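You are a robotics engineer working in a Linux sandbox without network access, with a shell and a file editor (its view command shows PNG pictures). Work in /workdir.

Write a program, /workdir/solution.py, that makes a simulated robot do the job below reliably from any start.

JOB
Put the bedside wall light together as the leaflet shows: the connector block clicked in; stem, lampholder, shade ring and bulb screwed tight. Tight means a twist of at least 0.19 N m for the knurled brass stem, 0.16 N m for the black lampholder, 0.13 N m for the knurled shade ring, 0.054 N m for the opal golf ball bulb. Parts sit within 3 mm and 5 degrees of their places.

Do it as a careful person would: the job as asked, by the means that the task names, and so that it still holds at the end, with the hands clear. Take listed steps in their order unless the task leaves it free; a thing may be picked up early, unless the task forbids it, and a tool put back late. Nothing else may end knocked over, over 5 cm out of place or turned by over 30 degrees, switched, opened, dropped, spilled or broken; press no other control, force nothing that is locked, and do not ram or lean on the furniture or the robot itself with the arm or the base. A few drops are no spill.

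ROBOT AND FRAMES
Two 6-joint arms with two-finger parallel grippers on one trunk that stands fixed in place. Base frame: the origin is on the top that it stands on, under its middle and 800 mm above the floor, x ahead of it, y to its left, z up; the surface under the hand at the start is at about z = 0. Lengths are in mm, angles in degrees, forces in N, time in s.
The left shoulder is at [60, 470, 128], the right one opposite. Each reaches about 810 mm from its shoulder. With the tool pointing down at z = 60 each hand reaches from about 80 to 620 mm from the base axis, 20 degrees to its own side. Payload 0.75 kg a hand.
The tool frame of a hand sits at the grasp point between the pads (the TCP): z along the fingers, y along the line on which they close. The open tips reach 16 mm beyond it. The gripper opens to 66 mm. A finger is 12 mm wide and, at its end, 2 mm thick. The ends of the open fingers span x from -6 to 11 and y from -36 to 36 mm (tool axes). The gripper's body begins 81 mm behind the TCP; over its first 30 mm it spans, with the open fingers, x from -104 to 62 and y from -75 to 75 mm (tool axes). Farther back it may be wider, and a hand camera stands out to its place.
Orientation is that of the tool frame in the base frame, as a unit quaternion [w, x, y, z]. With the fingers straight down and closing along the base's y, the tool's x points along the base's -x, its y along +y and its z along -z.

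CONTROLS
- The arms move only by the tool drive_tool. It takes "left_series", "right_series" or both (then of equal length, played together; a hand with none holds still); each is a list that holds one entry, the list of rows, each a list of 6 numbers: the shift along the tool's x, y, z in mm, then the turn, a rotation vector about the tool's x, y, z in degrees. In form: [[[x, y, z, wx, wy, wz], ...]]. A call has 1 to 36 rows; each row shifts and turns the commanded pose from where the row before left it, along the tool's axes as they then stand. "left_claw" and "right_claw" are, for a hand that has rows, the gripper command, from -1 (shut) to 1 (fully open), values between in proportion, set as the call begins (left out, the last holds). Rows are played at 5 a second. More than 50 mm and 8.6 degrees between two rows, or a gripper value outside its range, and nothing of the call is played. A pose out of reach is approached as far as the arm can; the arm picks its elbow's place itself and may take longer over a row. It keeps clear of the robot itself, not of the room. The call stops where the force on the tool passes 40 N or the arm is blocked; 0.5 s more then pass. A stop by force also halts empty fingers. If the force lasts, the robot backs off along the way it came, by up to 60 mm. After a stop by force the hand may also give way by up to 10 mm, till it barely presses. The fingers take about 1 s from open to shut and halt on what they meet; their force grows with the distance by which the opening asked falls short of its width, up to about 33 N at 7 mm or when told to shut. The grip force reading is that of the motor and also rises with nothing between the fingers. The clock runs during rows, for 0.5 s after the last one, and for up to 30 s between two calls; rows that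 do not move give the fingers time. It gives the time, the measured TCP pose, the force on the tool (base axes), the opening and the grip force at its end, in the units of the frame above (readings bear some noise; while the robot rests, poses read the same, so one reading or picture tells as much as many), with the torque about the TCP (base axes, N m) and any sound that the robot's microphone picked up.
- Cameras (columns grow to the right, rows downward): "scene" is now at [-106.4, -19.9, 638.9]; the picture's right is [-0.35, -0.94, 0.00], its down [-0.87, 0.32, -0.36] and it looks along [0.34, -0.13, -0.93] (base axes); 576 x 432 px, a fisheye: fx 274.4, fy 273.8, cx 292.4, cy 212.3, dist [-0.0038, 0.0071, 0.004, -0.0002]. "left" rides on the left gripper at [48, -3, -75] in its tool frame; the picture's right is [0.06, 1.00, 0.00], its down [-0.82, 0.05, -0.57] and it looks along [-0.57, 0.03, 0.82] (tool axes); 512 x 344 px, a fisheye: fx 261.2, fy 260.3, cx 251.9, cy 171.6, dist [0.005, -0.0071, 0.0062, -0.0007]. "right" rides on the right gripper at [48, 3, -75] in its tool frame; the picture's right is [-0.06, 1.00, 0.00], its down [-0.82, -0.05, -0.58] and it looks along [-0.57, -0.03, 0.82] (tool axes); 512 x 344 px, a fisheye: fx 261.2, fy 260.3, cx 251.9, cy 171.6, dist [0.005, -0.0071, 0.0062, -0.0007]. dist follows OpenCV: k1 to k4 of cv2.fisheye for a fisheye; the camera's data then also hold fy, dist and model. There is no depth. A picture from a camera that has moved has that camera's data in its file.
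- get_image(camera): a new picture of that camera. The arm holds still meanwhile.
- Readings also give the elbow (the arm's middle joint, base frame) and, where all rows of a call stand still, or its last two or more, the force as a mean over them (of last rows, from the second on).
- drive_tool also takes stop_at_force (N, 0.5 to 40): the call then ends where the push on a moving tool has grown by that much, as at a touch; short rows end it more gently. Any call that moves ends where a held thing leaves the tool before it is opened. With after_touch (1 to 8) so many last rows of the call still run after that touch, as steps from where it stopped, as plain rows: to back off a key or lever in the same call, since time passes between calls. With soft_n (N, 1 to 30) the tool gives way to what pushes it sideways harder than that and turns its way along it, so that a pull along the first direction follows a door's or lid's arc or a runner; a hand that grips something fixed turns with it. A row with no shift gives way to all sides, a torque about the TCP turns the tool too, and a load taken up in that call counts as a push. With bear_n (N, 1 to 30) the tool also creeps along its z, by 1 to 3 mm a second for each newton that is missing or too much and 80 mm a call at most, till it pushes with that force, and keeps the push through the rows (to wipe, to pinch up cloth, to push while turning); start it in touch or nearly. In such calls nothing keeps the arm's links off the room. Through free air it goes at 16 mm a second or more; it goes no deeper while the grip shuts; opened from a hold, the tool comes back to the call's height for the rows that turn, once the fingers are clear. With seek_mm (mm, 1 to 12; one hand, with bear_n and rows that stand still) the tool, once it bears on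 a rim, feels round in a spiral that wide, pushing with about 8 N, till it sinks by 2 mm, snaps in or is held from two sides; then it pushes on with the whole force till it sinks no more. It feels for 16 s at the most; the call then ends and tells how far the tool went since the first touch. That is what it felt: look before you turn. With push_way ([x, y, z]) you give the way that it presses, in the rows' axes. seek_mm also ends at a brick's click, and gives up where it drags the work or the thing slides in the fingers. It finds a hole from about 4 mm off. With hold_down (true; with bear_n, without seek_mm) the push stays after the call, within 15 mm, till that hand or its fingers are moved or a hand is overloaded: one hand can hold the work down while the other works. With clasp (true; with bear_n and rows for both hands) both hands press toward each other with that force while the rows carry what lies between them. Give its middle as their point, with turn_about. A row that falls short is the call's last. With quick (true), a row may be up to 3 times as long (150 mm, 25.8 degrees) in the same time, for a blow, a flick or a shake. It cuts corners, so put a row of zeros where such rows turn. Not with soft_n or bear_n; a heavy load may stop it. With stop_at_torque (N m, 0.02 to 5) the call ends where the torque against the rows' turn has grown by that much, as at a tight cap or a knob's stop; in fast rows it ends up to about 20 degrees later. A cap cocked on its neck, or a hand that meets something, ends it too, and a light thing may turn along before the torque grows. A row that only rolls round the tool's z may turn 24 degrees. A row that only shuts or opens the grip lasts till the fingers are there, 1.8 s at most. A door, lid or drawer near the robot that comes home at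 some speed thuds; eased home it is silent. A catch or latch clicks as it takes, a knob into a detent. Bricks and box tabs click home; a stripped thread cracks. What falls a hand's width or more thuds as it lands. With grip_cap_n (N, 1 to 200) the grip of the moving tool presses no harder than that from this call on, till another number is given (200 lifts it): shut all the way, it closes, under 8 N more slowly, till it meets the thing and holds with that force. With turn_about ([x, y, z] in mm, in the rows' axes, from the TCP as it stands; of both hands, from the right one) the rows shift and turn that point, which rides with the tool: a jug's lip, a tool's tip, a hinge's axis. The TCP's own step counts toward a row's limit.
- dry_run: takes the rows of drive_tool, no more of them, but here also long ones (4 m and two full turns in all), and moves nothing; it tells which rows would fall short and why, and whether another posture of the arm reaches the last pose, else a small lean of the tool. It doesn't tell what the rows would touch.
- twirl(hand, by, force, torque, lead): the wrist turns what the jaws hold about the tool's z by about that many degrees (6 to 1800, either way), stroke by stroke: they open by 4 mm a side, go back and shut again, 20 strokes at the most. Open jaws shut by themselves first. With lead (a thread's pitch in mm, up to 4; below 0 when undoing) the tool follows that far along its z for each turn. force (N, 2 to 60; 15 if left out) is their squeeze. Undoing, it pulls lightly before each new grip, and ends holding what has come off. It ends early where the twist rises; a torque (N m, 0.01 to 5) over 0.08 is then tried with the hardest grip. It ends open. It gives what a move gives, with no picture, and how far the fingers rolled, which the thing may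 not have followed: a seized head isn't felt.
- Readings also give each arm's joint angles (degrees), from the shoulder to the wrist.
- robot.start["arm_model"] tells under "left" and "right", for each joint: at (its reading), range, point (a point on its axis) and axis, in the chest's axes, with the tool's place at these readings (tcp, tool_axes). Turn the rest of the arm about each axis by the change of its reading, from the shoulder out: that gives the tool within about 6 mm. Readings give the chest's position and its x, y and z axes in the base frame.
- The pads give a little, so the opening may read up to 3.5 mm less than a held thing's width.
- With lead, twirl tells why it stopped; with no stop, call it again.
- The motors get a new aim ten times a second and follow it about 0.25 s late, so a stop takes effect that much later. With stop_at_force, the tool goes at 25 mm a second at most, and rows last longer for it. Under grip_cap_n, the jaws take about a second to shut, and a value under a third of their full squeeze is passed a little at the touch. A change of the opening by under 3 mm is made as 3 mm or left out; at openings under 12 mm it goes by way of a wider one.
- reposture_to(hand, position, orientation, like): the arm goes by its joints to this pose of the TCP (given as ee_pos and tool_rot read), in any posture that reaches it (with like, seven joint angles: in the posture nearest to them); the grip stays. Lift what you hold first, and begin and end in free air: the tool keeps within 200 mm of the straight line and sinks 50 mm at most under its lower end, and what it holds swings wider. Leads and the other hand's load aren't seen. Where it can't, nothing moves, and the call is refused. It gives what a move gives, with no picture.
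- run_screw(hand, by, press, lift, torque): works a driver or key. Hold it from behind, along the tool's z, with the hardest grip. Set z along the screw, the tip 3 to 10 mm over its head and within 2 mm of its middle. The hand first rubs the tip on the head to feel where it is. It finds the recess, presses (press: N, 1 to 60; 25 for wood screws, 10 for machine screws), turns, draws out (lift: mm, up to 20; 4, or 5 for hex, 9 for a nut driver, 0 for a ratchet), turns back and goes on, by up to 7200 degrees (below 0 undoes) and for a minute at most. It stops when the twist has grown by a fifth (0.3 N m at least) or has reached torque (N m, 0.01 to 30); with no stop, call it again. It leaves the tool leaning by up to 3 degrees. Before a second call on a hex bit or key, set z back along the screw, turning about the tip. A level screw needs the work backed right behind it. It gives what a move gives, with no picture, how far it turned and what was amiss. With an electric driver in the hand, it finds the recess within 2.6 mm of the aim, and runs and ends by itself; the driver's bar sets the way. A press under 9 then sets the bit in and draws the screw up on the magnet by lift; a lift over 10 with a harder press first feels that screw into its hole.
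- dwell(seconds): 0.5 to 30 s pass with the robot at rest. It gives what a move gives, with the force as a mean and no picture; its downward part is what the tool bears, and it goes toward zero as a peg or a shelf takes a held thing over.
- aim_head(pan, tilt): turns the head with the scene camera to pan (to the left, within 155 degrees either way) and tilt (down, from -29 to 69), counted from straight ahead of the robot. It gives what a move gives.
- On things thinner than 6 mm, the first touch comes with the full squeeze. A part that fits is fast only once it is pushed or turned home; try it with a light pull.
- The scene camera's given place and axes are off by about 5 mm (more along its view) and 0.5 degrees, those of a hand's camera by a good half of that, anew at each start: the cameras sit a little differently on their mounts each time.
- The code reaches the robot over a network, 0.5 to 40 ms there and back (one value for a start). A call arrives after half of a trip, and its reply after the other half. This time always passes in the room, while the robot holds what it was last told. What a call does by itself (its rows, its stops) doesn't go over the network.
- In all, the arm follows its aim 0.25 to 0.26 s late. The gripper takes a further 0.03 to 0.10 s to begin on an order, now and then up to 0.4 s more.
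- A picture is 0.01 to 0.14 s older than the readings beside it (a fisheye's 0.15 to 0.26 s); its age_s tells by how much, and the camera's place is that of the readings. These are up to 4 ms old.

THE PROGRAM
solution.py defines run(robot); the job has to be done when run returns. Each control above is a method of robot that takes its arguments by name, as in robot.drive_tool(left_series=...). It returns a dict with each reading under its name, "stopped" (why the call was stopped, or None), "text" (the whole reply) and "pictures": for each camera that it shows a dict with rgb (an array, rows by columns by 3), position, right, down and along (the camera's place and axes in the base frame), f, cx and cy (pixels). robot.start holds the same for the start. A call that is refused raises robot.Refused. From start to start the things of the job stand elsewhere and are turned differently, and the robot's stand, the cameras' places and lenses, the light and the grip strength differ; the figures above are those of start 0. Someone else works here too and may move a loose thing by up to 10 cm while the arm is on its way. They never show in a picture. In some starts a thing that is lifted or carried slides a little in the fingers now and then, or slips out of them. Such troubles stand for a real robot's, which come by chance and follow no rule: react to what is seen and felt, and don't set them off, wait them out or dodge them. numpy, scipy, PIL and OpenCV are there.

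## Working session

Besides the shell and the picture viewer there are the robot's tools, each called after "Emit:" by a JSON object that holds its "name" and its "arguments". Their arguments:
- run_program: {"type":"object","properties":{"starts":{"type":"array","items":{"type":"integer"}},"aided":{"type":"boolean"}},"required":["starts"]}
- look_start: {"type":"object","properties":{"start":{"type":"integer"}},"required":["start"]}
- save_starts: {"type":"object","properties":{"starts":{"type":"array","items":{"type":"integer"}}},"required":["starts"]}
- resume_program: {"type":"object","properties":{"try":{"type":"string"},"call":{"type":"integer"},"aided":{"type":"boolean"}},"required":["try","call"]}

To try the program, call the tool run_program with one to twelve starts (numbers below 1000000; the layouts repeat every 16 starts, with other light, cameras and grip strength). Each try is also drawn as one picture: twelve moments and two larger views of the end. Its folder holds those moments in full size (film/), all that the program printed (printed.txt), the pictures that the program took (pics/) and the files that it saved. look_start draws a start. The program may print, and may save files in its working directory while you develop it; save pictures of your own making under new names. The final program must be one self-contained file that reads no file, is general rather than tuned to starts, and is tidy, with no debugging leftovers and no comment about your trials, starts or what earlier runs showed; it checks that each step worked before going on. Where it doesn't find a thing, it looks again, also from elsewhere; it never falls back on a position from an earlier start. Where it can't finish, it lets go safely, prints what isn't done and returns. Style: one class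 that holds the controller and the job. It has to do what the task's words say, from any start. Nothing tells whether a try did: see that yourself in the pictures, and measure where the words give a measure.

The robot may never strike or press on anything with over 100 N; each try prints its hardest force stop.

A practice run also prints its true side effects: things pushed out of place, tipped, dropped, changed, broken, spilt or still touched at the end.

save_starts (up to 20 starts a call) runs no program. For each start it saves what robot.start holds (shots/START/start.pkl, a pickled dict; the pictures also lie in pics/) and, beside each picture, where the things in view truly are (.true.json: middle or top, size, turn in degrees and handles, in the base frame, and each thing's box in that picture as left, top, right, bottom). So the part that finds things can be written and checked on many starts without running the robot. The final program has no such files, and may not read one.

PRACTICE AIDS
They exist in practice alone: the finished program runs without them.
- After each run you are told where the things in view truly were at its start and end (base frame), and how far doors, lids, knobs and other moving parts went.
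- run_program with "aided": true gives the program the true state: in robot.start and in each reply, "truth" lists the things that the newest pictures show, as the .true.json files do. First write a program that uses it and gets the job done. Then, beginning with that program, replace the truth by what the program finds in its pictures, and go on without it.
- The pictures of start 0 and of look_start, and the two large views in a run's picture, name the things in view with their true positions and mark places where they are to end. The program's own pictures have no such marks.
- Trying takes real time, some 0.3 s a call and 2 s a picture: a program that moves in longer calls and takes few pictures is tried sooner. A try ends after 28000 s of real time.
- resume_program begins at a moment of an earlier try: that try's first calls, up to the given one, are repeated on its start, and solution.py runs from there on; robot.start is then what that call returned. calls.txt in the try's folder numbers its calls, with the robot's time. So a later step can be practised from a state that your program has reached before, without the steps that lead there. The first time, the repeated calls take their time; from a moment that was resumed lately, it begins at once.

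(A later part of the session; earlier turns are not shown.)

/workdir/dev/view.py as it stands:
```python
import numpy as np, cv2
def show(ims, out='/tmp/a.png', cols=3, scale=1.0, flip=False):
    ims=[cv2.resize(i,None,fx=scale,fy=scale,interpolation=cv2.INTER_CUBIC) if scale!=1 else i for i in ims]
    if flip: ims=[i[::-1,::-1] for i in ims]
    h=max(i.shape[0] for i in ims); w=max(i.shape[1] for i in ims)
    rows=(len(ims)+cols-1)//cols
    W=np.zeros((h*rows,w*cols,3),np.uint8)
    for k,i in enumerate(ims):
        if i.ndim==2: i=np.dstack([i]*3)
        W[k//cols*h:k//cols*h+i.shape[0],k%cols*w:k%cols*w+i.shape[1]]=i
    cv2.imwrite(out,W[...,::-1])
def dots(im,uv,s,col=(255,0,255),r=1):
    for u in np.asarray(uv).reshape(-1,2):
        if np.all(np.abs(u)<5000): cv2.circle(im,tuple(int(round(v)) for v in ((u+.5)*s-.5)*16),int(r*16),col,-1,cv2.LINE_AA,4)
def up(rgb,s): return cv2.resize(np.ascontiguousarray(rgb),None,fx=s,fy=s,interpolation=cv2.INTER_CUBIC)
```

```bash
cd /workdir && cat src/g_search.py src/f_sight.py src/e_room.py
```

```text
# --------------------------------------------------------------- searching

TABLE_TONES = np.array([.42, .15, .12])


def on_board(x, y, margin=0.):
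    return (np.abs(x) < 140 - margin) & (np.abs(y) < 360 - margin)


def floor_pixels(picture, centre, half, spacing, height):
    """The pixels of a grid on a level plane; half counts its steps to each side of the centre."""
    x, y = np.mgrid[-half[0]:half[0] + 1, -half[1]:half[1] + 1] * spacing
    return project(picture, apply(inv(picture.pose), np.dstack([x + centre[0], y + centre[1], 0 * x + height])))


def cast(points, eye, centre, half, spacing, height):
    """The shape that a body covers on that grid, as seen from the eye."""
    points, half = points[points[:, 2] < eye[2] - 20], np.array(half)
    at = eye[:2] + (points[:, :2] - eye[:2]) * (eye[2] - height) / (eye[2] - points[:, 2:])
    at = np.rint((at - centre) / spacing).astype(int) + half
    shape = np.zeros(2 * half + 1, np.uint8)
    shape[tuple(at[np.all((at >= 0) & (at <= 2 * half), 1)].T)] = 1
    return cv2.morphologyEx(shape, cv2.MORPH_CLOSE, np.ones((3, 3), np.uint8))


def mat_tones(picture):
    """The tones of the mat, the least red thing on the board; where it is out of sight, the table tells them."""
    x, y = np.mgrid[-200:141:8, -560:381:8].reshape(2, -1)
    mat, table = on_board(x, y, 8) & ((np.abs(x) > 60) | (np.abs(y) > 95)), ~on_board(x, y, -20)
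    pixels = project(picture, apply(inv(picture.pose), np.c_[x, y, MAT_TOP * mat]))
    tones, seen = sample(picture.tones, pixels), shown(picture, pixels)
    if np.sum(mat & seen) < 150 and np.any(table & seen):
        return np.median(tones[table & seen], 0) - TABLE_TONES
    tones = tones[mat & seen if np.any(mat & seen) else mat]
    return np.median(tones[np.abs(tones[:, 1] - np.sort(tones[:, 1])[len(tones) // 4]) < .03], 0)


def tint_of(picture, colour):
    """How much each pixel looks like the colour, from -1 to 1; zero where the robot hides it."""
    limits = np.array(colour.limits, np.float32)
    sums = (picture.tones - np.float32(mat_tones(picture))) @ limits[:, :3].T + limits[:, 3]
    return np.clip(sums.min(-1), -1, 1) * (picture.hidden == 0)


def tint_view(picture, part, tint, known, *grid):
    """The tint on a level grid, but for what the known points cover."""
    pixels = floor_pixels(picture, *grid)
    view = sample(tint, pixels) * shown(picture, pixels)
    if part.colour is RUDDY:
        view = cv2.morphologyEx(view, cv2.MORPH_CLOSE, np.ones((int(8 / grid[2]) | 1,) * 2, np.uint8))
    covered = cv2.dilate(cast(known, picture.pose[:3, 3], *grid), None, iterations=round(2.5 / grid[2]))
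    return np.where(covered > 0, np.minimum(view, 0), view)


def patches(picture, part, tint, known, centre, half):
    """The middles and half widths of the patches of the part's colour that are about large enough."""
    spacing, height = 2.5, 24
    half = (np.array(half) / spacing).astype(int)
    view = np.uint8(tint_view(picture, part, tint, known, centre, half, spacing, height) > 0)
    stats = cv2.connectedComponentsWithStats(cv2.morphologyEx(view, cv2.MORPH_OPEN, np.ones((3, 3), np.uint8)))[2][1:]
    return [(np.r_[centre + spacing * (box[1::-1] + box[3:1:-1] / 2 - half), height], spacing * box[2:4].max() / 2)
            for box in stats if .2 < box[4] * (spacing / part.radius) ** 2 < 20 and box[2:4].max() * spacing < 260]


def slopes_of(image):
    return np.dstack(np.gradient(cv2.GaussianBlur(image, (0, 0), 1.2)))


def poses_on(picture, part, tint, known, centre, ground, reach):
    """The poses near the centre, best first, in which the part fills a patch of its colour to its outline."""
    spacing, height, eye = np.clip(part.radius / 20, 1.2, 3), ground + 12, picture.pose[:3, 3]
    half, steps = int((1.6 * part.radius + 6) / spacing), int(reach / spacing)
    grid = centre, [half + steps] * 2, spacing, height
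    view, pixels = np.maximum(tint_view(picture, part, tint, known, *grid), -.4), floor_pixels(picture, *grid)
    slopes = slopes_of(sample(picture.tones, pixels) @ np.float32(part.colour.look[:3]))
    slopes *= (shown(picture, pixels) / (np.linalg.norm(slopes, axis=-1) + .015))[..., None]
    found = []
    for rest in part.rests + part.odd:
        yaws = range(0, 360, 15) if any(rest) else range(0, 180, 6)
        for yaw in [0] if part.round and rest[1] % 180 == 0 else yaws:
            T = resting(part, rest, yaw, *centre, ground)
            body = np.float32(cast(apply(T, part.skin), eye, centre, [half] * 2, spacing, height))
            rim, outline = cv2.dilate(body, None, iterations=int(5 / spacing) + 1) - body, slopes_of(body)
            fills = (cv2.matchTemplate(view, body / (body.sum() + 1), cv2.TM_CCORR)
                     - cv2.matchTemplate(np.maximum(view, 0), rim / (rim.sum() + 1), cv2.TM_CCORR))
            outline /= np.linalg.norm(outline, axis=-1).sum() + 1
            scores = .35 * fills + .65 * cv2.matchTemplate(slopes, outline, cv2.TM_CCORR)
            at = np.array(np.unravel_index(np.argmax(scores), scores.shape))
            found.append(Record(score=scores.max(), rest=rest, yaw=yaw, pose=shift(*(at - steps) * spacing) @ T))
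    return sorted(found, key=lambda f: -f.score)


def fit_part(part, pictures, T, spread, others, reaches=(5, 3, 2, 2), pivot=None):
    """Fits a part's pose, which is near T, to pictures; others are the bodies that may hide it."""
    pivot = apply(T, part.middle) if pivot is None else pivot

    def sight(i, picture):
        view, slip = inv(picture.pose), slice(6 + 3 * i, 9 + 3 * i)
        return (picture, part.solids, lambda x: view @ shift(*x[slip]) @ nudged(T, pivot, x),
                [(solids, view @ place) for solids, place in others])

    slips = [.4] * 3 * len(pictures) if len(pictures) > 1 else []
    fit = fit_edges([sight(*numbered) for numbered in enumerate(pictures)], np.r_[spread, slips], reaches)
    fit.pose = nudged(T, pivot, fit.x)
    return fit


def reaimed(part, pictures, fit, others, widest):
    """A ball fits whichever way its part points, so other ways are tried, up to the widest angle from the fit's."""
    ball, fits = apply(fit.pose, part.ball * UP), []
    for angle in range(17, widest + 1, 17) if part.ball and len(pictures) > 1 else ():
        for way in np.linspace(0, 360, int(21 * np.sin(np.radians(angle))) + 1, False):
            T = nudged(fit.pose, ball, np.r_[0, 0, 0, fit.pose[:3, :3] @ rot((0, 0, way))[:, 0] * angle])
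            fits.append(fit_part(part, pictures, T, (1, 1, 1, 20, 20, 20), others, (14, 9, 5, 3, 2), ball))
    return max([fit] + fits, key=lambda f: f.merit + 8 * (f is fit))


def fit_held(part, pictures, grip, others):
    """Fits a held part's pose in the tool's frame: near where it was, or else where it has slid to."""
    if part.watched:
        pivot, fit = PINCH, fit_part(part, pictures, grip, (1.5, 1, 1.5, 3, 4, 2), others, (8, 5, 3, 2, 2), PINCH)
    else:
        pivot, fit = None, fit_part(part, pictures, grip, (.8, .3, .15, .4, 1, .5), others, (3, 2, 2))
    if fit.share < .8:
        spread = (3, 1, 3, 3, 6, 2) if part.watched else (3, .5, 3, 1, 6, 1)
        slid = max((fit_part(part, pictures, nudged(grip, PINCH, x), spread, others, (7, 5, 3, 2, 2), pivot)
                    for x in SLIDES), key=lambda f: f.support)
        if slid.share > fit.share + .15 and slid.support > fit.support + 4:
            fit = slid
    return reaimed(part, pictures, fit, others, 34 if fit.share > .55 else 180)


def search(picture, part, known, others, grounds, near=None):
    """The places where the picture seems to show the part, best first: anywhere, or near a point.

    known holds points of other things of its colour, others are the bodies that may hide
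    it, and grounds(x, y) is the height of what it would lie on.
    """
    tint, eye, found = tint_of(picture, part.colour), picture.pose[:3, 3], []
    if near is None:
        places = patches(picture, part, tint, known, (-10, -90), (185, 470))
    else:
        places = patches(picture, part, tint, known, near[:2], [part.radius + 110] * 2)
        places = [(near, part.radius)] + [place for place in places if np.linalg.norm(place[0] - near) > 25]
    for point, extent in places:
        for ground in (COVER_TOP, PLATE_TOP, MAT_TOP, 0):
            middle = (eye + (point - eye) * (eye[2] - ground - 12) / (eye[2] - point[2]))[:2]
            if grounds(*middle) >= ground:
                break
        close = np.linalg.norm(eye - point) < 400
        guesses, fits = poses_on(picture, part, tint, known, middle, ground, 14 + max(0, extent - part.radius / 2)), []
        for guess in guesses:
            taken = [f.guess for f in fits if f.guess.rest == guess.rest]
            if guess.score > max(.2, guesses[0].score - .2) and len(taken) < 3 \
                    and all(abs(wrap(guess.yaw - other.yaw, 360 if part.round else 180)) > 40 for other in taken):
                spread = LOOSELY if close else (4, 4, 1, 2, 2, 10)
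                fit = fit_part(part, [picture], guess.pose, spread, others, (6, 4, 3, 2) if close else (2, 1.5))
                fit.guess, fit.score = guess, (fit.share + guess.score) / 2
                fit.score -= (guess.rest in part.odd) * (.04 if close else .25)
                fits.append(fit)
        found += sorted(fits, key=lambda f: -f.score)[:1]
    return sorted(found, key=lambda f: -f.score)


def find_pattress(picture):
    """The likeliest pose of the bench in the base's frame, by the redness of oak, mat and table."""
    picture.pose, centre, spacing = picture.given, (330, 0), 4
    view = sample(picture.tones[..., 1], floor_pixels(picture, centre, (85, 130), spacing, 28))
    view = np.clip(view - np.median(view), -.3, .3)
    x, y = np.mgrid[-30:31, -42:43] * spacing
    found = []
    for yaw in range(-45, 46, 3):
        u, v, _ = np.abs(np.dstack([x, y, 0 * x]) @ rot((0, 0, yaw))).transpose(2, 0, 1)
        shape = .37 * ((u < 45) & (v < 80)) - .22 * ((u < 23) & (v < 55))
        scores = cv2.matchTemplate(view, np.float32(shape), cv2.TM_CCOEFF_NORMED)
        at = np.array(np.unravel_index(np.argmax(scores), scores.shape))
        found.append((scores.max(), yaw, *(centre + spacing * (at - (55, 88)))))
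    _, yaw, x, y = max(found)
    T = shift(x, y) @ turn(z=yaw)
    fit = fit_edges([(picture, BENCH[:3], lambda x: inv(picture.pose) @ T @ twist(x), ())],
                    (8, 8, .5, .1, .1, 3), (6, 4, 3, 2, 2))
    return T @ shift(*fit.x[:2]) @ turn(z=fit.x[5]) if fit.share > .5 else None


def clip_contrast(picture, side):
    """How clearly two clips show on one half of the plate, as a list that is empty where they are hidden."""
    total = 0.
    for y in CLIPS:
        pixels = floor_pixels(picture, (0, side * y), (10, 8), .5, PLATE_TOP + 1)
        if not shown(picture, pixels).all():
            return []
        across = sample(picture.tones[..., 0], pixels).mean(0)
        total += np.ptp(across - np.linspace(across[0], across[-1], len(across)))
    return [total]


# ------------------------------------------------------------ hand cameras

SCATTER = np.array([.25, .25, .25, .07, .07, .07])


def hide_fingers(picture, mount, opening, border=7):
    points = finger_points(opening, np.arange(16, -90, -6.), 2, 4)
    hidden = np.zeros_like(picture.hidden)
    for finger in np.rint(project(picture, apply(inv(mount), points))).astype(np.int32):
        for a, b in zip(finger, finger[1:]):
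            cv2.fillConvexPoly(hidden, cv2.convexHull(np.vstack([a, b])), 1)
    picture.hidden |= cv2.dilate(hidden, cv2.getStructuringElement(cv2.MORPH_ELLIPSE, (2 * border + 1,) * 2))


def hide_balls(picture, balls):
    centres = apply(inv(picture.pose), balls[:, :3])
    radii = picture.focal[0] * (1.3 * balls[:, 3] + 12) / np.linalg.norm(centres, axis=1)
    for (u, v), radius in zip(project(picture, centres), radii):
        cv2.circle(picture.hidden, (int(u), int(v)), int(radius), 1, -1)


def spot_camera(arm, picture, solids, others, doubt):
    """Fits the place of a hand's camera to the lamp in its picture, as far as the doubt allows; or gives None."""
    camera, slopes = camera_slopes(arm, picture.q)
    root = np.linalg.cholesky(4 * slopes @ doubt @ slopes.T + np.diag(5.4 * SCATTER) ** 2)

    def sight(x):
        view = inv(camera @ twist(root @ x))
        return picture, solids, lambda x: inv(camera @ twist(root @ x)), [(body, view @ T) for body, T in others]

    starts, reaches, distance = [np.zeros(6)], (3, 2, 2), np.linalg.norm(camera[:3, 3] - PLATE_TOP * UP)
    edges = visible_edges(picture, solids, inv(camera), sight(starts[0])[3])
    if len(edges) < 35 or distance > 330:
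        return None
    if unsureness(arm, picture.q, doubt) * picture.focal[0] / distance > 1.8:
        trials, reaches = np.random.default_rng(0).normal(size=(2500, 6)) * .6, (6, 4, 3, 2, 2)
        trials[len(trials) // 2] = 0
        scores = edge_scores(picture, edges, np.array([inv(camera @ twist(root @ x)) for x in trials]), 2.5)
        starts = trials[np.argsort(-scores)[:3]]
    fit = max((fit_edges([sight(x)], np.ones(6), reaches, x) for x in starts), key=lambda f: f.merit)
    fit.camera = camera @ twist(root @ fit.x)
    fit.weight = np.linalg.inv(root).T @ firm_evidence(fit.slopes) @ np.linalg.inv(root)
    fit.good = fit.share > .5 and fit.support > 25 and fit.x @ fit.x < 9
    return fit


def sight_lamp(arm, picture, solids, others):
    """Tells where a hand's picture was taken from, and learns the arm's faults from it."""
    fit = spot_camera(arm, picture, solids, others, arm.doubt)
    if fit and not arm.sighted:
        far = spot_camera(arm, picture, solids, others, arm.doubt + shove(6))
        apart = np.linalg.norm(apply(far.camera @ inv(fit.camera), PLATE_TOP * UP)[:2])
        if far.good and apart > 5 and far.merit > 1.1 * fit.merit + 6:
            loosen(arm, 6)
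            fit = far
    miss = np.zeros(6)
    if fit and fit.good:
        arm.sightings.append(Record(q=picture.q, camera=fit.camera, weight=blurred(fit.weight, SCATTER)))
        calibrate(arm)
        arm.sighted = arm.sighted or unsureness(arm, picture.q, arm.doubt) < .55
        miss = untwist(inv(camera_slopes(arm, picture.q)[0]) @ fit.camera)
        miss = np.linalg.solve(np.diag(SCATTER ** -2) + fit.weight, fit.weight @ miss)
    picture.pose = true_tool(arm, picture.q) @ true_mount(arm) @ twist(miss)


# -------------------------------------------------------------------- room

# Sections of a finger: z, its span in x, and its span in y beyond half the opening.
FINGER = np.array([[17, -1.5, 9, 0, 2], [-20, -16, 17, 3, 16], [-50, -27, 27, 5, 26], [-62, -29, 29, 6, 26],
                   [-72, -25, 25, 6, 26], [-80, -17, 17, 6, 26], [-95, -17, 17, 6, 26]])


def finger_points(opening, levels, across=3, through=2):
    """Points of both fingers in the tool's frame, by side and level."""
    sections = np.array([np.interp(-np.array(levels), -FINGER[:, 0], column) for column in FINGER.T]).T
    return np.array([[[(x, side * (opening / 2 + y), z) for x in np.linspace(x0, x1, across)
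                       for y in np.linspace(y0, y1, through)] for z, x0, x1, y0, y1 in sections] for side in (-1, 1)])


# Balls (x, y, z, radius) round the gripper's rail, its cameras and the wrist.
HAND = np.array([(x, y, z, 5) for x in (-24, 0, 24) for y in np.linspace(-70, 70, 9) for z in (-86, -106)]
                + [(48, 0, -84, 14), (-50, 0, -132, 15), (-92, 0, -120, 26), (-82, 0, -138, 26),
                   (0, 0, -125, 32), (0, 0, -165, 34), (0, 0, -200, 38)])


def hand_balls(opening):
    fingers = finger_points(opening, (16.5, 10, 3, -5, -14, -24, -36, -50, -62, -74)).reshape(-1, 3)
    return np.vstack([np.c_[fingers, np.zeros(len(fingers))], HAND])


def move_balls(T, balls):
    return np.c_[apply(T, balls[:, :3]), balls[:, 3]]


def arm_balls(arm, q, hand):
    """Balls round the whole arm, in the bench's frame; hand holds those that ride with the tool."""
    tool, elbow, wrist = forward(arm, q + joint_faults(arm, q, arm.faults))
    links = np.vstack([np.linspace(wrist, elbow, 7)[1:], np.linspace(elbow, arm.shoulder, 5)[1:]])
    return move_balls(true_base(arm, arm.faults), np.vstack([move_balls(tool, hand), np.c_[links, [38] * 10]]))


def gaps(balls, bodies, enough):
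    """Each ball's distance from the nearest of the bodies, or enough where it is more."""
    least = np.full(len(balls), float(enough))
    for solids, T in bodies:
        local = apply(inv(T), balls[:, :3])
        for solid in solids:
            near = np.linalg.norm(local - solid.middle, axis=1) - balls[:, 3] < solid.radius + least
            if near.any():
                least[near] = np.minimum(least[near], solid.distance(local[near]) - balls[near, 3])
    return least


def gap(balls, bodies, enough=40.):
    return gaps(balls, bodies, enough).min()


def cluster(balls):
    """A solid that is made of balls."""
    middle = balls[:, :3].mean(0)
    return Record(middle=middle, radius=np.max(np.linalg.norm(balls[:, :3] - middle, axis=1) + balls[:, 3]),
                  distance=lambda p: np.min(cdist(p, balls[:, :3]) - balls[:, 3], 1))


def bulk(arm, q, sinks=(0,)):
    """The space that an arm claims in a posture, at each of these depths under it."""
    balls = arm_balls(arm, q, hand_balls(arm.opening)) * (1, 1, 1, 1.3)
    return [cluster(np.vstack([balls - (0, 0, sink, 0) for sink in sinks]))], np.eye(4)


# The space round the kit's board that the arms keep out of: the tools beyond the board's
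# far side and ends, the nose of the drill among them, the leaflet that leans there, and the table.
TOOLS = [([box((148, -385, 0), (400, -255, 32)), box((180, -365, 0), (400, -275, 420)),
           box((150, 240, 0), (400, 700, 260)), box((130, 380, 0), (400, 700, 110)),
           box((-180, 470, 0), (160, 700, 75)), box((-120, -760, 0), (400, -570, 190))], np.eye(4)),
         ([lathed([(0, 2), (11, 2), (11, 48), (23, 55), (23, 95), (31, 110), (31, 160), (0, 160)])],
          shift(0, 420, 208) @ turn(y=90)),
         ([box((-38, -90, 0), (38, 90, 165))], shift(-24, -586) @ turn(z=30)),
         ([box((0, -250, 0), (200, 250, 340))], shift(140) @ turn(y=36))]
KEEP_OUT = TOOLS + [([box((-900, -900, -60), (900, 900, 0))], np.eye(4))]
MAST = [lathed([(0, 0), (50, 0), (50, 58), (42, 62), (42, 700), (0, 700)])]

# How far a hand stays back before a grasp, how much wider than a part it opens, and how high it lifts one.
BACK, GAPE, LIFT = 45., 16., 30.

# The offsets at which a part is tried in turn till it goes in.
PECKS = [(0, 0), (0, 0)] + [(r * np.cos(a), r * np.sin(a)) for r, count in ((1.2, 5), (2.4, 7))
                            for a in np.arange(count) * 4 * np.pi / count]

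# A stroke of the wrist, in degrees.
STROKE = 330.

# The point of the tool about which a held part swings, and ways in which it may have slid.
PINCH = np.array([2., 0., 10.])
SLIDES = np.array([(x, 0, z, 0, turned, 0) for x, z, turned in ((0, 0, 0), (0, 5, 0), (0, 10, 0), (4, 0, 0), (-4, 0, 0),
                                                                (8, 2, 0), (-8, 2, 0), (0, 0, 10), (0, 0, -10))], float)

# How far a loose part may be from a first guess of its pose, in mm and degrees.
LOOSELY = (5, 5, 5, 7, 7, 10)
```

```bash
cd /workdir && cat dev/lib.py && cat dev/x_dish.py && cat dev/l.sh && cat b.sh && dev/l.sh 034_start39 490 560 | head -80; ls runs | tail -5
```

```text
import sys, pickle, glob, json, time
sys.path.insert(0,'/workdir/dev')
open('/tmp/all.py','w').write(''.join(open(f).read() for f in sorted(glob.glob('/workdir/src/[a-y]_*.py'))))
exec(compile(open('/tmp/all.py').read(),'/tmp/all.py','exec'))
from view import *
np.set_printoptions(precision=2,suppress=True,linewidth=170)
def draw(im,pic,solids,T,s,others=(),col=(255,0,255),r=.8):
    e=visible_edges(pic,solids,T,others)
    if len(e): dots(im,project(pic,apply(T,e[:,:3])),s,col,r)
def qmat(q): return Rotation.from_quat([q[1],q[2],q[3],q[0]]).as_matrix()
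def fit_dims(make,d,items,iters=6,spread=(10,10,10,4,4,4),reach=3,prior=3.,verbose=True,basis=None):
    """items: list of [pic,T,others]; T is refined in place within spread. make(d)->solids"""
    d=np.array(d,float); d0=d.copy(); n=len(d); spread=np.array(spread,float)
    for it in range(iters):
        S=make(d); H=np.eye(n)/prior**2; g=(d0-d)/prior**2; sh=[]
        Sd=[make(d+1e-3*k) for k in np.eye(n)]
        for item in items:
            pic,T,oth=item
            f=fit_edges([(pic,S,lambda x:T@twist(x),oth)],spread,reaches=(reach,2)); T=item[1]=T@twist(f.x); sh.append(f.share)
            eye=inv(T)[:3,3]; e=np.vstack([s.edges(eye) for s in S]); P=apply(T,e[:,:3])
            ok=shown(pic,project(pic,P))&in_sight(P,[(S,T)]+list(oth))
            E=[np.vstack([s.edges(eye) for s in SS]) for SS in Sd]
            if any(len(x)!=len(e) for x in E) or ok.sum()<8: continue
            e=e[ok]; at,nn=marks(pic,move_edges(T,e)); o,c=find_edges(pic,at,nn,e[:,9:],reach)
            A=np.array([np.sum((project(pic,apply(T,x[ok,:3]))-at)*nn,1)*1e3 for x in E]+[np.sum((project(pic,apply(T@twist(x),e[:,:3]))-at)*nn,1)*100 for x in .01*np.eye(6)]).T
            w=c/(1+(o/(reach/2))**2)**2*(np.abs(A).max(1)<30); M=A.T@(A*w[:,None]); v=A.T@(w*o); K=M[:n,n:]@np.linalg.inv(M[n:,n:]+np.diag(spread**-2))
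            H+=M[:n,:n]-K@M[n:,:n]; g+=v[:n]-K@v[n:]
        d=d+np.linalg.solve(H,g)
    if verbose: print(d,'sd',np.sqrt(np.diag(np.linalg.inv(H))),'share',np.mean(sh).round(2),np.min(sh).round(2))
    return d
def crop(pic,centre,half,n=300,gamma=.7,draws=()):
    """upright pinhole crop about a bench point"""
    c=apply(inv(pic.pose),centre); z=unit(c); x=unit(np.cross(z,pic.pose[2,:3]+1e-3*np.array([0,1,0]))); y=np.cross(z,x); g=np.linspace(-half,half,n); u,v=np.meshgrid(g,g)
    im=(255*(cv2.remap(pic.rgb,project(pic,c+u[...,None]*x+v[...,None]*y).astype(np.float32),None,cv2.INTER_CUBIC).clip(0,255)/255)**gamma).astype(np.uint8)
    for S,T,*oth in draws:
        T=inv(pic.pose)@T; P=apply(T,visible_edges(pic,S,T,*oth)[:,:3]); P=P*(np.linalg.norm(c)/(P@z))[:,None]
        dots(im,(np.c_[P@x,P@y]/half+1)*(n-1)/2,1,(255,0,255),.9)
    return im
def fit_shape(make,d,groups,iters=8,reach=3,prior=2.,spread=(5,5,5,4,4,4)):
    """groups: [T_bench, pictures]; shared dims d"""
    d=np.array(d,float)+.013; d0=d.copy(); n=len(d); spread=np.array(spread,float)
    for it in range(iters):
        S=make(d); H=np.eye(n)/prior**2; g=(d0-d)/prior**2; sh=[]; Sd=[make(d+1e-3*k) for k in np.eye(n)]
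        for item in groups:
            T0=item[0]
            f=fit_edges([(p,S,lambda x,p=p:inv(p.pose)@T0@twist(x),()) for p in item[1]],spread,reaches=(reach,2) if it else (8,6,4,3)); item[0]=T0@twist(f.x); sh.append(f.share)
            M=np.zeros((n+6,n+6)); v=np.zeros(n+6)
            for pic in item[1]:
                T=inv(pic.pose)@item[0]; eye=inv(T)[:3,3]; e=np.vstack([s.edges(eye) for s in S]); P=apply(T,e[:,:3])
                ok=shown(pic,project(pic,P))&in_sight(P,[(S,T)]); E=[np.vstack([s.edges(eye) for s in SS]) for SS in Sd]
                if any(len(x)!=len(e) for x in E) or ok.sum()<8: continue
                e=e[ok]; at,nn=marks(pic,move_edges(T,e)); o,c=find_edges(pic,at,nn,e[:,9:],reach)
                A=np.array([np.sum((project(pic,apply(T,x[ok,:3]))-at)*nn,1)*1e3 for x in E]+[np.sum((project(pic,apply(T@twist(x),e[:,:3]))-at)*nn,1)*100 for x in .01*np.eye(6)]).T
                w=c/(1+(o/(reach/2))**2)**2*(np.abs(A).max(1)<30); M+=A.T@(A*w[:,None]); v+=A.T@(w*o)
            K=M[:n,n:]@np.linalg.inv(M[n:,n:]+np.diag(spread**-2)); H+=M[:n,:n]-K@M[n:,:n]; g+=v[:n]-K@v[n:]
        d=d+np.linalg.solve(H,g)
    print(d,'sd',np.sqrt(np.diag(np.linalg.inv(H))),'share',np.round(sh,2))
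    for T,_ in groups: print('   at',T[:3,3],'tilt %.1f'%angle_between(T[:3,2],UP),'head %.0f'%heading(T[:3,2]))
    return d
from PIL import Image
def load_run(run):
    D=pickle.load(open(f'/workdir/runs/{run}/log.pkl','rb'))
    for r in D['pics']:
        b=f'/workdir/runs/{run}/pics/{r.n:03d}_{r.hand}'; r.file=b
    return D
def load_pic(r):
    if hasattr(r,'png'): d=dict(r.data); d['rgb']=cv2.imdecode(r.png,1)
    else: d=json.load(open(r.file+'.json')); d['rgb']=np.array(Image.open(r.file+'.png').convert('RGB'))
    p=develop(d); p.pose=r.pose
    if r.hand!='scene': p.q=r.q; hide_fingers(p,r.mount,r.opening)
    return p
PARTS={p.name:p for p in make_parts()}
def overlay(r,names=None,s=1.5,gamma=.6):
    p=load_pic(r); im=up((255*(p.rgb/255)**gamma).astype(np.uint8),s)
    for n,T in r.poses.items():
        if T is not None and (names is None or n in names): draw(im,p,PARTS[n].solids,inv(p.pose)@T,s)
    cv2.drawContours(im,[(c*s).astype(np.int32) for c in cv2.findContours(p.hidden,1,1)[0]],-1,(0,255,0),1)
    im=np.ascontiguousarray(im[::-1,::-1]) if r.hand!='scene' else im; cv2.putText(im,str(r.n),(5,20),0,.6,(255,255,0),2); return im
def load_run(run): return pickle.load(open(glob.glob(f'/workdir/runs/{run}*/log.pkl')[0],'rb'))
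def load_pic(r):
    d=dict(r.data); d['rgb']=cv2.imdecode(r.png,1); p=develop(d); p.pose=r.pose
    if r.hand!='scene': p.q=r.q
    if hasattr(r,'hidden'): p.hidden=cv2.imdecode(r.hidden,0)
    elif r.hand!='scene': hide_fingers(p,r.mount,r.opening)
    return p
def offline(D,n):
    c=D['marks'][n]; s=Fitter(Record(start=c['start'],Refused=KeyError))
    for a,d in zip(s.arms,c['arms']): vars(a).update(d); a.held=a.held and [p for p in s.parts if p.name==a.held][0]
    for p,d in zip(s.parts,c['parts']): vars(p).update(d)
    s.parts[0].seat[1,3]=c['clip']; s.scenery=KEEP_OUT+[(BENCH+FIXTURES,np.eye(4))]; s.landmarks=([BENCH[1:]]+[p.landmarks for p in s.parts if p.fitted])[-1]; return s
def pic_at(D,n): return [r for r in D['pics'] if r.n==n][0]
def state(D,n):
    """the Fitter as it was after call n"""
    s=offline(D,max(m for m in D['marks'] if m<=n)); s.note([c[2] for c in D['calls'][:n-D['base']] if 'time' in c[2]][-1])
    r=[p for p in D['pics'] if p.n<=n][-1]
    for p in s.parts: p.pose=r.poses[p.name]; p.fitted=p.name in r.fitted
    for a in s.arms:
        mine=[p for p in D['pics'] if p.n<=n and p.hand==a.hand]; a.command=a.q.copy(); a.parked=abs(a.q-a.home).max()<4
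        a.held=mine and mine[-1].held and [p for p in s.parts if p.name==mine[-1].held][0] or None
        if a.held: a.grip=mine[-1].grip
    return s

import random
def main(d):
    rng = random.Random(SEED); todo = {'shade ring': 2, 'bulb': 2}; carry = d.carry
    def carry2(arm, T):
        carry(arm, T); part = arm.held
        if todo.get(part.name) and np.hypot(*T[:2, 3]) < 5:
            todo[part.name] -= 1; off = rot((0, 0, rng.uniform(0, 360)))[:, 0] * rng.uniform(18, 40)
            d.slide(arm, shift(*off) @ d.tool(arm)); d.say('DROP', part.name, d.state(arm))
            d.send(arm, [arm.command] * 6, 66, grip_cap_n=200); d.send(arm, [arm.command] * 6, 0); d.check_hold(arm)
    d.carry = carry2
    fit = d.fit
    def fit2(part): d.fails = 6; fit(part)
    d.fit = fit2
    d.work()
SEED = 1
#!/bin/bash
# l.sh RUN FROM TO : log lines between call numbers, without the noise
awk -v a=${2:-0} -v b=${3:-99999} '$1+0>=a && $1+0<=b && $1 ~ /^[0-9]+$/' /workdir/runs/$1*/log.txt | grep -v -E "${X:-snap|- park|track_lamp|> (pick|install|find|locate|insert)|< (find|pick|install|insert|put_down|screw|fit)|- (withdraw|survey|release)}" | sed -E 's/ +/ /g; s/\[ /[/g' | cut -c1-${W:-190}
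#!/bin/bash
# b.sh exp.py -> builds solution.py with the dev helpers and an experiment
cd /workdir; cat src/[a-y]_*.py dev/devbase.py "$@" > solution.py; python3 -m py_compile solution.py
 490 1030 < recover 
 490 1030 == MARK find shade ring
 498 1050 < locate False shade ring: mine [52.3 -61.6 33.8] t87.9 ERR [47.3 -40.6 -109.2] t53 y123 
 504 1061 < locate False shade ring: mine [52.1 -59.0 28.2] t87.3 ERR [47.1 -38.0 -114.8] t53 y123 
 504 1061 == MARK inspect shade ring
 504 1061 > inspect shade ring
 508 1074 fit shade ring <[0.0 0.0 122.2] t0.0 h0> -> <[1.1 -1.0 121.9] t3.4 h0> 0.09 of 175
 508 1074 fit shade ring <[0.0 0.0 131.2] t0.0 h0> -> <[0.8 -1.6 129.4] t2.8 h-0> 0.15 of 181
 508 1074 fit shade ring <[0.0 0.0 140.2] t0.0 h0> -> <[0.4 -1.4 139.2] t2.0 h-0> 0.14 of 248
 508 1074 fit shade ring <[0.0 0.0 149.2] t0.0 h0> -> <[-0.2 0.6 148.5] t2.9 h-0> 0.09 of 281
 508 1074 < inspect False shade ring: unknown; true [5.0 -21.0 143.0] 
 525 1109 < locate False shade ring: unknown; true [16.0 3.0 144.0] 
 531 1120 < locate False shade ring: unknown; true [16.0 3.0 144.0] 
 538 1136 < locate False shade ring: unknown; true [16.0 3.0 144.0] 
 549 1158 < locate True shade ring: mine [146.1 -295.7 24.3] t93.5 ERR [130.1 -298.7 -119.7] t60 y108 
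 549 1158 XX make_room no hand can take it from where it lies
 549 1158 > recover move(shade ring right tilt 90 w 13 final False <[58.3 -48.4 45.3] t89.9 h-180> -> <[-105.0 43.5 33.6] t90.0 h90>)
 549 1158 < recover 
 549 1158 == MARK find shade ring
 560 1193 < locate False shade ring: mine [133.2 -303.1 35.5] t125.6 ERR [117.2 -306.1 -108.5] t60 y108 cpu 3
 560 1193 == MARK inspect shade ring
 560 1193 > inspect shade ring
031_start40
031_start41
032_start36
033_start36
034_start39
```

```bash
cd /workdir && cat dev/devbase.py | head -150; ls runs | tr '\n' ' ' | tail -c 1500
```

```text
import pickle, time, traceback, base64, zlib, sys
np.set_printoptions(precision=1, suppress=True, linewidth=250, floatmode='fixed')
CHECKPOINT = None
class Spy:
    def __init__(s, robot):
        s.r = robot; s.start = robot.start; s.Refused = robot.Refused; s.calls = []; s.truth = {}; s.fresh = set(); s.see(robot.start); s.base = 0; s.dev = None
    def see(s, r):
        t = r.get('truth') or []
        t = t['things'] if isinstance(t, dict) else t
        if t and r.get('pictures'): s.fresh = {x['name'] for x in t}
        for x in t: s.truth[x['name']] = x
    def __getattr__(s, name):
        def call(**k):
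            try: r = getattr(s.r, name)(**k)
            except s.Refused as e:
                s.dev.say('REFUSED', name, e); s.calls.append((name, k, {'refused': str(e)})); raise
            s.see(r)
            if name == 'get_image': s.last = r['pictures'][k['camera']]
            s.calls.append((name, k, {a: b for a, b in r.items() if a not in ('pictures', 'truth')}))
            if r.get('stopped') or r.get('heard'): s.dev.say('!!', r.get('stopped'), '|', r.get('heard'))
            return r
        return call
    def true(s, word):
        return ([v for k, v in s.truth.items() if k.endswith(word)] + [None])[0]
WORD = {'brass cover': 'cover', 'lampholder': 'black lampholder', 'shade ring': 'ring', 'shade': 'dish shade'}
def brief(v):
    if isinstance(v, np.ndarray) and v.shape == (4, 4): return '<%s t%.1f h%.0f>' % (v[:3, 3], tilt_of(v), heading(v[:3, 2] if 10 < tilt_of(v) < 170 else v[:3, 0]))
    if isinstance(v, Record):
        if hasattr(v, 'side'): return v.hand
        if hasattr(v, 'name'): return v.name
        if hasattr(v, 'share'): return 'fit(%.2f of %d x%s%s)' % (v.share, v.count, v.x[:6], ' score %.2f' % v.score if hasattr(v, 'score') else '')
        if hasattr(v, 'final'): return 'move(%s %s tilt %d w %d final %s %s -> %s)' % (v.part.name, v.arm.hand, 180 - tilt_of(v.hold.tool), v.hold.width, v.final, brief(v.start), brief(v.end))
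        return 'rec'
    if isinstance(v, (float, np.floating)): return '%.1f' % v
    if isinstance(v, (tuple, list)): return '(' + ','.join(brief(x) for x in v[:4]) + ')'
    return str(v)[:80]
LOGGED = 'make_room find_bench learn_arms track_lamp survey locate find measure_held watch choose_move confirm pick carry hover lower release withdraw put_down insert press click_in stroke tighten regrip reach_thread screw install inspect recover fit park shut'.split()
LOGGED += [n for n in 'finish examine'.split() if hasattr(Fitter, n)]
class Dev(Fitter):
    def __init__(s, robot):
        s.spy = Spy(robot); s.spy.dev = s; s.pics = []; s.out = open('log.txt', 'w'); s.depth = 0; s.marks = {}; s.t0 = time.process_time()
        if CHECKPOINT:
            c = pickle.loads(zlib.decompress(base64.b64decode(CHECKPOINT))); now = robot.start; s.spy.start = c['start']; Fitter.__init__(s, s.spy); s.spy.base = c['n']; s.spy.truth = dict(c['truth'], **s.spy.truth)
            for a, d in zip(s.arms, c['arms']): vars(a).update(d); a.held = a.held and [p for p in s.parts if p.name == a.held][0]
            for p, d in zip(s.parts, c['parts']): vars(p).update(d)
            s.parts[0].seat[1, 3] = c['clip']; s.scenery = KEEP_OUT + [(BENCH + FIXTURES, np.eye(4))]; s.landmarks = ([BENCH[1:]] + [p.landmarks for p in s.parts if p.fitted])[-1]; [vars(p).update(pose=p.seat) for p in s.parts if p.fitted and p.thread]; s.note(now); s.resumed = True
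        else: Fitter.__init__(s, s.spy); s.resumed = False
        for name in LOGGED:
            if hasattr(s, name): setattr(s, name, s.wrap(name, getattr(s, name)))
    def n(s): return s.spy.base + len(s.spy.calls)
    def note(s, reply):
        Fitter.note(s, reply)
        for arm in s.arms:
            arm.force = np.array(reply[arm.hand + '_wrist_force']); arm.twist = -np.dot(reply[arm.hand + '_moment'], read_pose(reply, arm.hand)[:3, 2])
    fails = 5
    def recover(s, move):
        s.fails -= 1; Fitter.recover(s, move)
        if s.fails <= 0: s.mark('stop'); raise RuntimeError('dev: too many setbacks')
    def say(s, *a): print('%4d %4.0f' % (s.n(), s.reply['time']), ' ' * s.depth + ' '.join(str(x) for x in a), file=s.out, flush=True)
    def mark(s, tag):
        start = dict(s.spy.start); start['pictures'] = {k: dict(v, rgb=v['rgb'][:8, :8]) for k, v in start['pictures'].items()}
        s.marks[s.n()] = dict(tag=tag, n=s.n(), start=start, truth=dict(s.spy.truth), clip=s.parts[0].seat[1, 3],
                              arms=[dict(vars(a), held=a.held and a.held.name) for a in s.arms], parts=[{k: getattr(p, k) for k in ('pose', 'leads', 'fitted', 'secured')} for p in s.parts])
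        s.marks[s.n()] = pickle.loads(pickle.dumps(s.marks[s.n()])); s.say('== MARK', tag)
    def wrap(s, name, f):
        def g(*a, **k):
            if name == 'park' and a[0].parked: return f(*a, **k)
            if name in ('find', 'inspect'): s.mark(name + ' ' + a[0].name)
            big = name in ('find_bench learn_arms locate find pick put_down insert click_in screw install inspect recover fit reach_thread track_lamp'.split())
            if big: s.say('>', name, *[brief(x) for x in a])
            s.depth += 1; t = time.process_time()
            try: r = f(*a, **k)
            except RuntimeError as e:
                s.depth -= 1
                if not hasattr(e, 'told'): e.told = 1; s.say('XX', name, e, *[s.state(x) for x in a if hasattr(x, 'side')])
                raise
            s.depth -= 1; extra = [s.state(x) for x in a if hasattr(x, 'side')] if name not in ('park', 'track_lamp') else []
            if name in ('locate', 'inspect', 'confirm', 'regrip'): extra += [s.versus(x) for x in a if hasattr(x, 'name')]
            if name in ('measure_held', 'watch'): extra = [brief(fit_held.last), s.versus(a[0].held), 'grip', brief(a[0].grip)]; fit_held.last = None
            if name == 'survey': extra = ['\n' + ' ' * 14 + s.versus(p) + ' leads %d' % len(p.leads or ()) for p in s.parts if not p.fitted]
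            if name == 'learn_arms': extra = ['\n   %s %d %s' % (x.hand, len(x.sightings), x.faults) for x in s.arms] + ['clip', s.parts[0].seat[1, 3]]
            if name == 'find_bench': extra = [brief(inv(s.arms[0].base))]
            t = time.process_time() - t
            s.say('<' if big else '-', name, '' if r is None else brief(r), *extra, 'cpu %.0f' % t if t > 3 else ''); return r
        return g
    def bench(s):
        t = s.spy.true('pattress')
        return t and shift(*t['centre'][:2]) @ turn(z=wrap(t['yaw'] + 90, 180))
    def true(s, part):
        t = s.spy.true(WORD.get(part.name, part.name))
        return t and s.bench() is not None and (apply(inv(s.bench()), t['centre']), t['yaw'], t['tilt'], t['name'] in s.spy.fresh)
    def versus(s, part):
        t = s.true(part)
        if part.pose is None: return '%s: unknown; true %s' % (part.name, t and t[0])
        m = apply(part.pose, part.middle); text = '%s: mine %s t%.1f' % (part.name, m, tilt_of(part.pose))
        return text + (' ERR%s %s t%d y%d' % ('' if t[3] else '(stale)', m - t[0], t[2], t[1]) if t else '')
    def state(s, arm):
        T = s.tool(arm); extra = ''
        if arm.held: H = T @ arm.grip; extra = ' foot %s t%.1f' % (H[:3, 3], tilt_of(H))
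        return '[%s %s t%.0f r%.0f%s o%.1f F%s tw%.2f]' % (arm.hand[0], T[:3, 3], 180 - tilt_of(T), arm.sense * arm.q[5], extra, arm.opening, arm.force, arm.twist)
    def keep(s, p, arm):
        s.pics.append(Record(png=cv2.imencode('.png', s.spy.last['rgb'])[1], data={k: v for k, v in s.spy.last.items() if k != 'rgb'}, n=s.n(), hand=arm.hand if arm else 'scene', pose=p.pose,
                             hidden=cv2.imencode('.png', p.hidden)[1], poses={x.name: x.pose for x in s.parts}, truth=dict(s.spy.truth), fresh=set(s.spy.fresh), fitted=[x.name for x in s.parts if x.fitted],
                             **(dict(q=p.q, opening=arm.opening, mount=true_mount(arm), held=arm.held and arm.held.name, grip=arm.grip, sighted=arm.sighted, sightings=len(arm.sightings)) if arm else {})))
    def snap(s, arm):
        k = len(arm.sightings); p = Fitter.snap(s, arm); s.keep(p, arm)
        s.say('. snap', arm.hand, p.pose[:3, 3], 'SIGHT' if len(arm.sightings) > k else '', 'sd', np.round(np.sqrt(np.diag(arm.doubt)[12:14]), 1), arm.faults[12:14], arm.sighted); return p
    def fit_part(s, part, pictures, T, spread, *a):
        f = Fitter.fit_part(s, part, pictures, T, spread, *a)
        if spread[0] <= 2: s.say('  fit', part.name, brief(T), '->', brief(f.pose), '%.2f of %d' % (f.share, f.count))
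        return f
    def roll(s, arm, angle, pace, **k):
        r = Fitter.roll(s, arm, angle, pace, **k)
        if pace < 5: s.say('  roll to %.1f at %.1f tw %.2f' % (angle, arm.sense * arm.q[5], arm.twist))
        return r
    def send(s, arm, *a, **k):
        r = Fitter.send(s, arm, *a, **k)
        if sys._getframe(1).f_code.co_name == 'press': s.say('  push', s.state(arm))
        return r
    def overview(s):
        p = Fitter.overview(s); s.keep(p, None); return p
    def save(s): pickle.dump(dict(pics=s.pics, calls=s.spy.calls, marks=s.marks, base=s.spy.base), open('log.pkl', 'wb'))
    def find_bench(s):
        if not s.resumed: Fitter.find_bench(s)
    def learn_arms(s):
        if not s.resumed: Fitter.learn_arms(s)
    def survey(s):
        if s.resumed and not s.spy.calls and not s.marks: return
        Fitter.survey(s)
    def fit(s, part):
        if part.fitted: return
        if s.parts.index(part) >= s.upto: s.mark('stop'); raise RuntimeError('dev stop')
        Fitter.fit(s, part); s.save()
    upto = 99
_fit_held = fit_held
def fit_held(*a):
    fit_held.last = _fit_held(*a); return fit_held.last
fit_held.last = None
def run(robot):
    d = Dev(robot)
    try: main(d)
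    except Exception: d.say(traceback.format_exc()); print(traceback.format_exc()[-600:])
    d.say('cpu', time.process_time() - d.t0); d.save()
def main(d): d.work()
002_start3 003_start0 004_start0 004_start6 005_start16 006_start0 007_start0 007_start4 008_start0 009_start0 010_start0 011_start0 012_start0 013_start0 014_start0 015_start0 016_start0 016_start1 016_start3 017_start0 017_start1 017_start3 017_start6 018_start3 019_start3 020_start3 021_start0 021_start1 021_start5 021_start8 022_start0 023_start0 024_start0 025_start0 026_start1 026_start13 026_start2 026_start3 026_start4 026_start5 026_start6 026_start7 027_start10 027_start11 027_start12 027_start14 027_start19 027_start22 027_start8 027_start9 028_start24 028_start25 028_start26 028_start27 028_start28 028_start30 028_start35 028_start38 029_start17 029_start18 029_start20 029_start21 029_start23 029_start24 029_start28 029_start35 030_start24 030_start32 030_start41 030_start42 030_start43 030_start44 030_start45 030_start46 031_start29 031_start33 031_start34 031_start36 031_start37 031_start39 031_start40 031_start41 032_start36 033_start36 034_start39 
```

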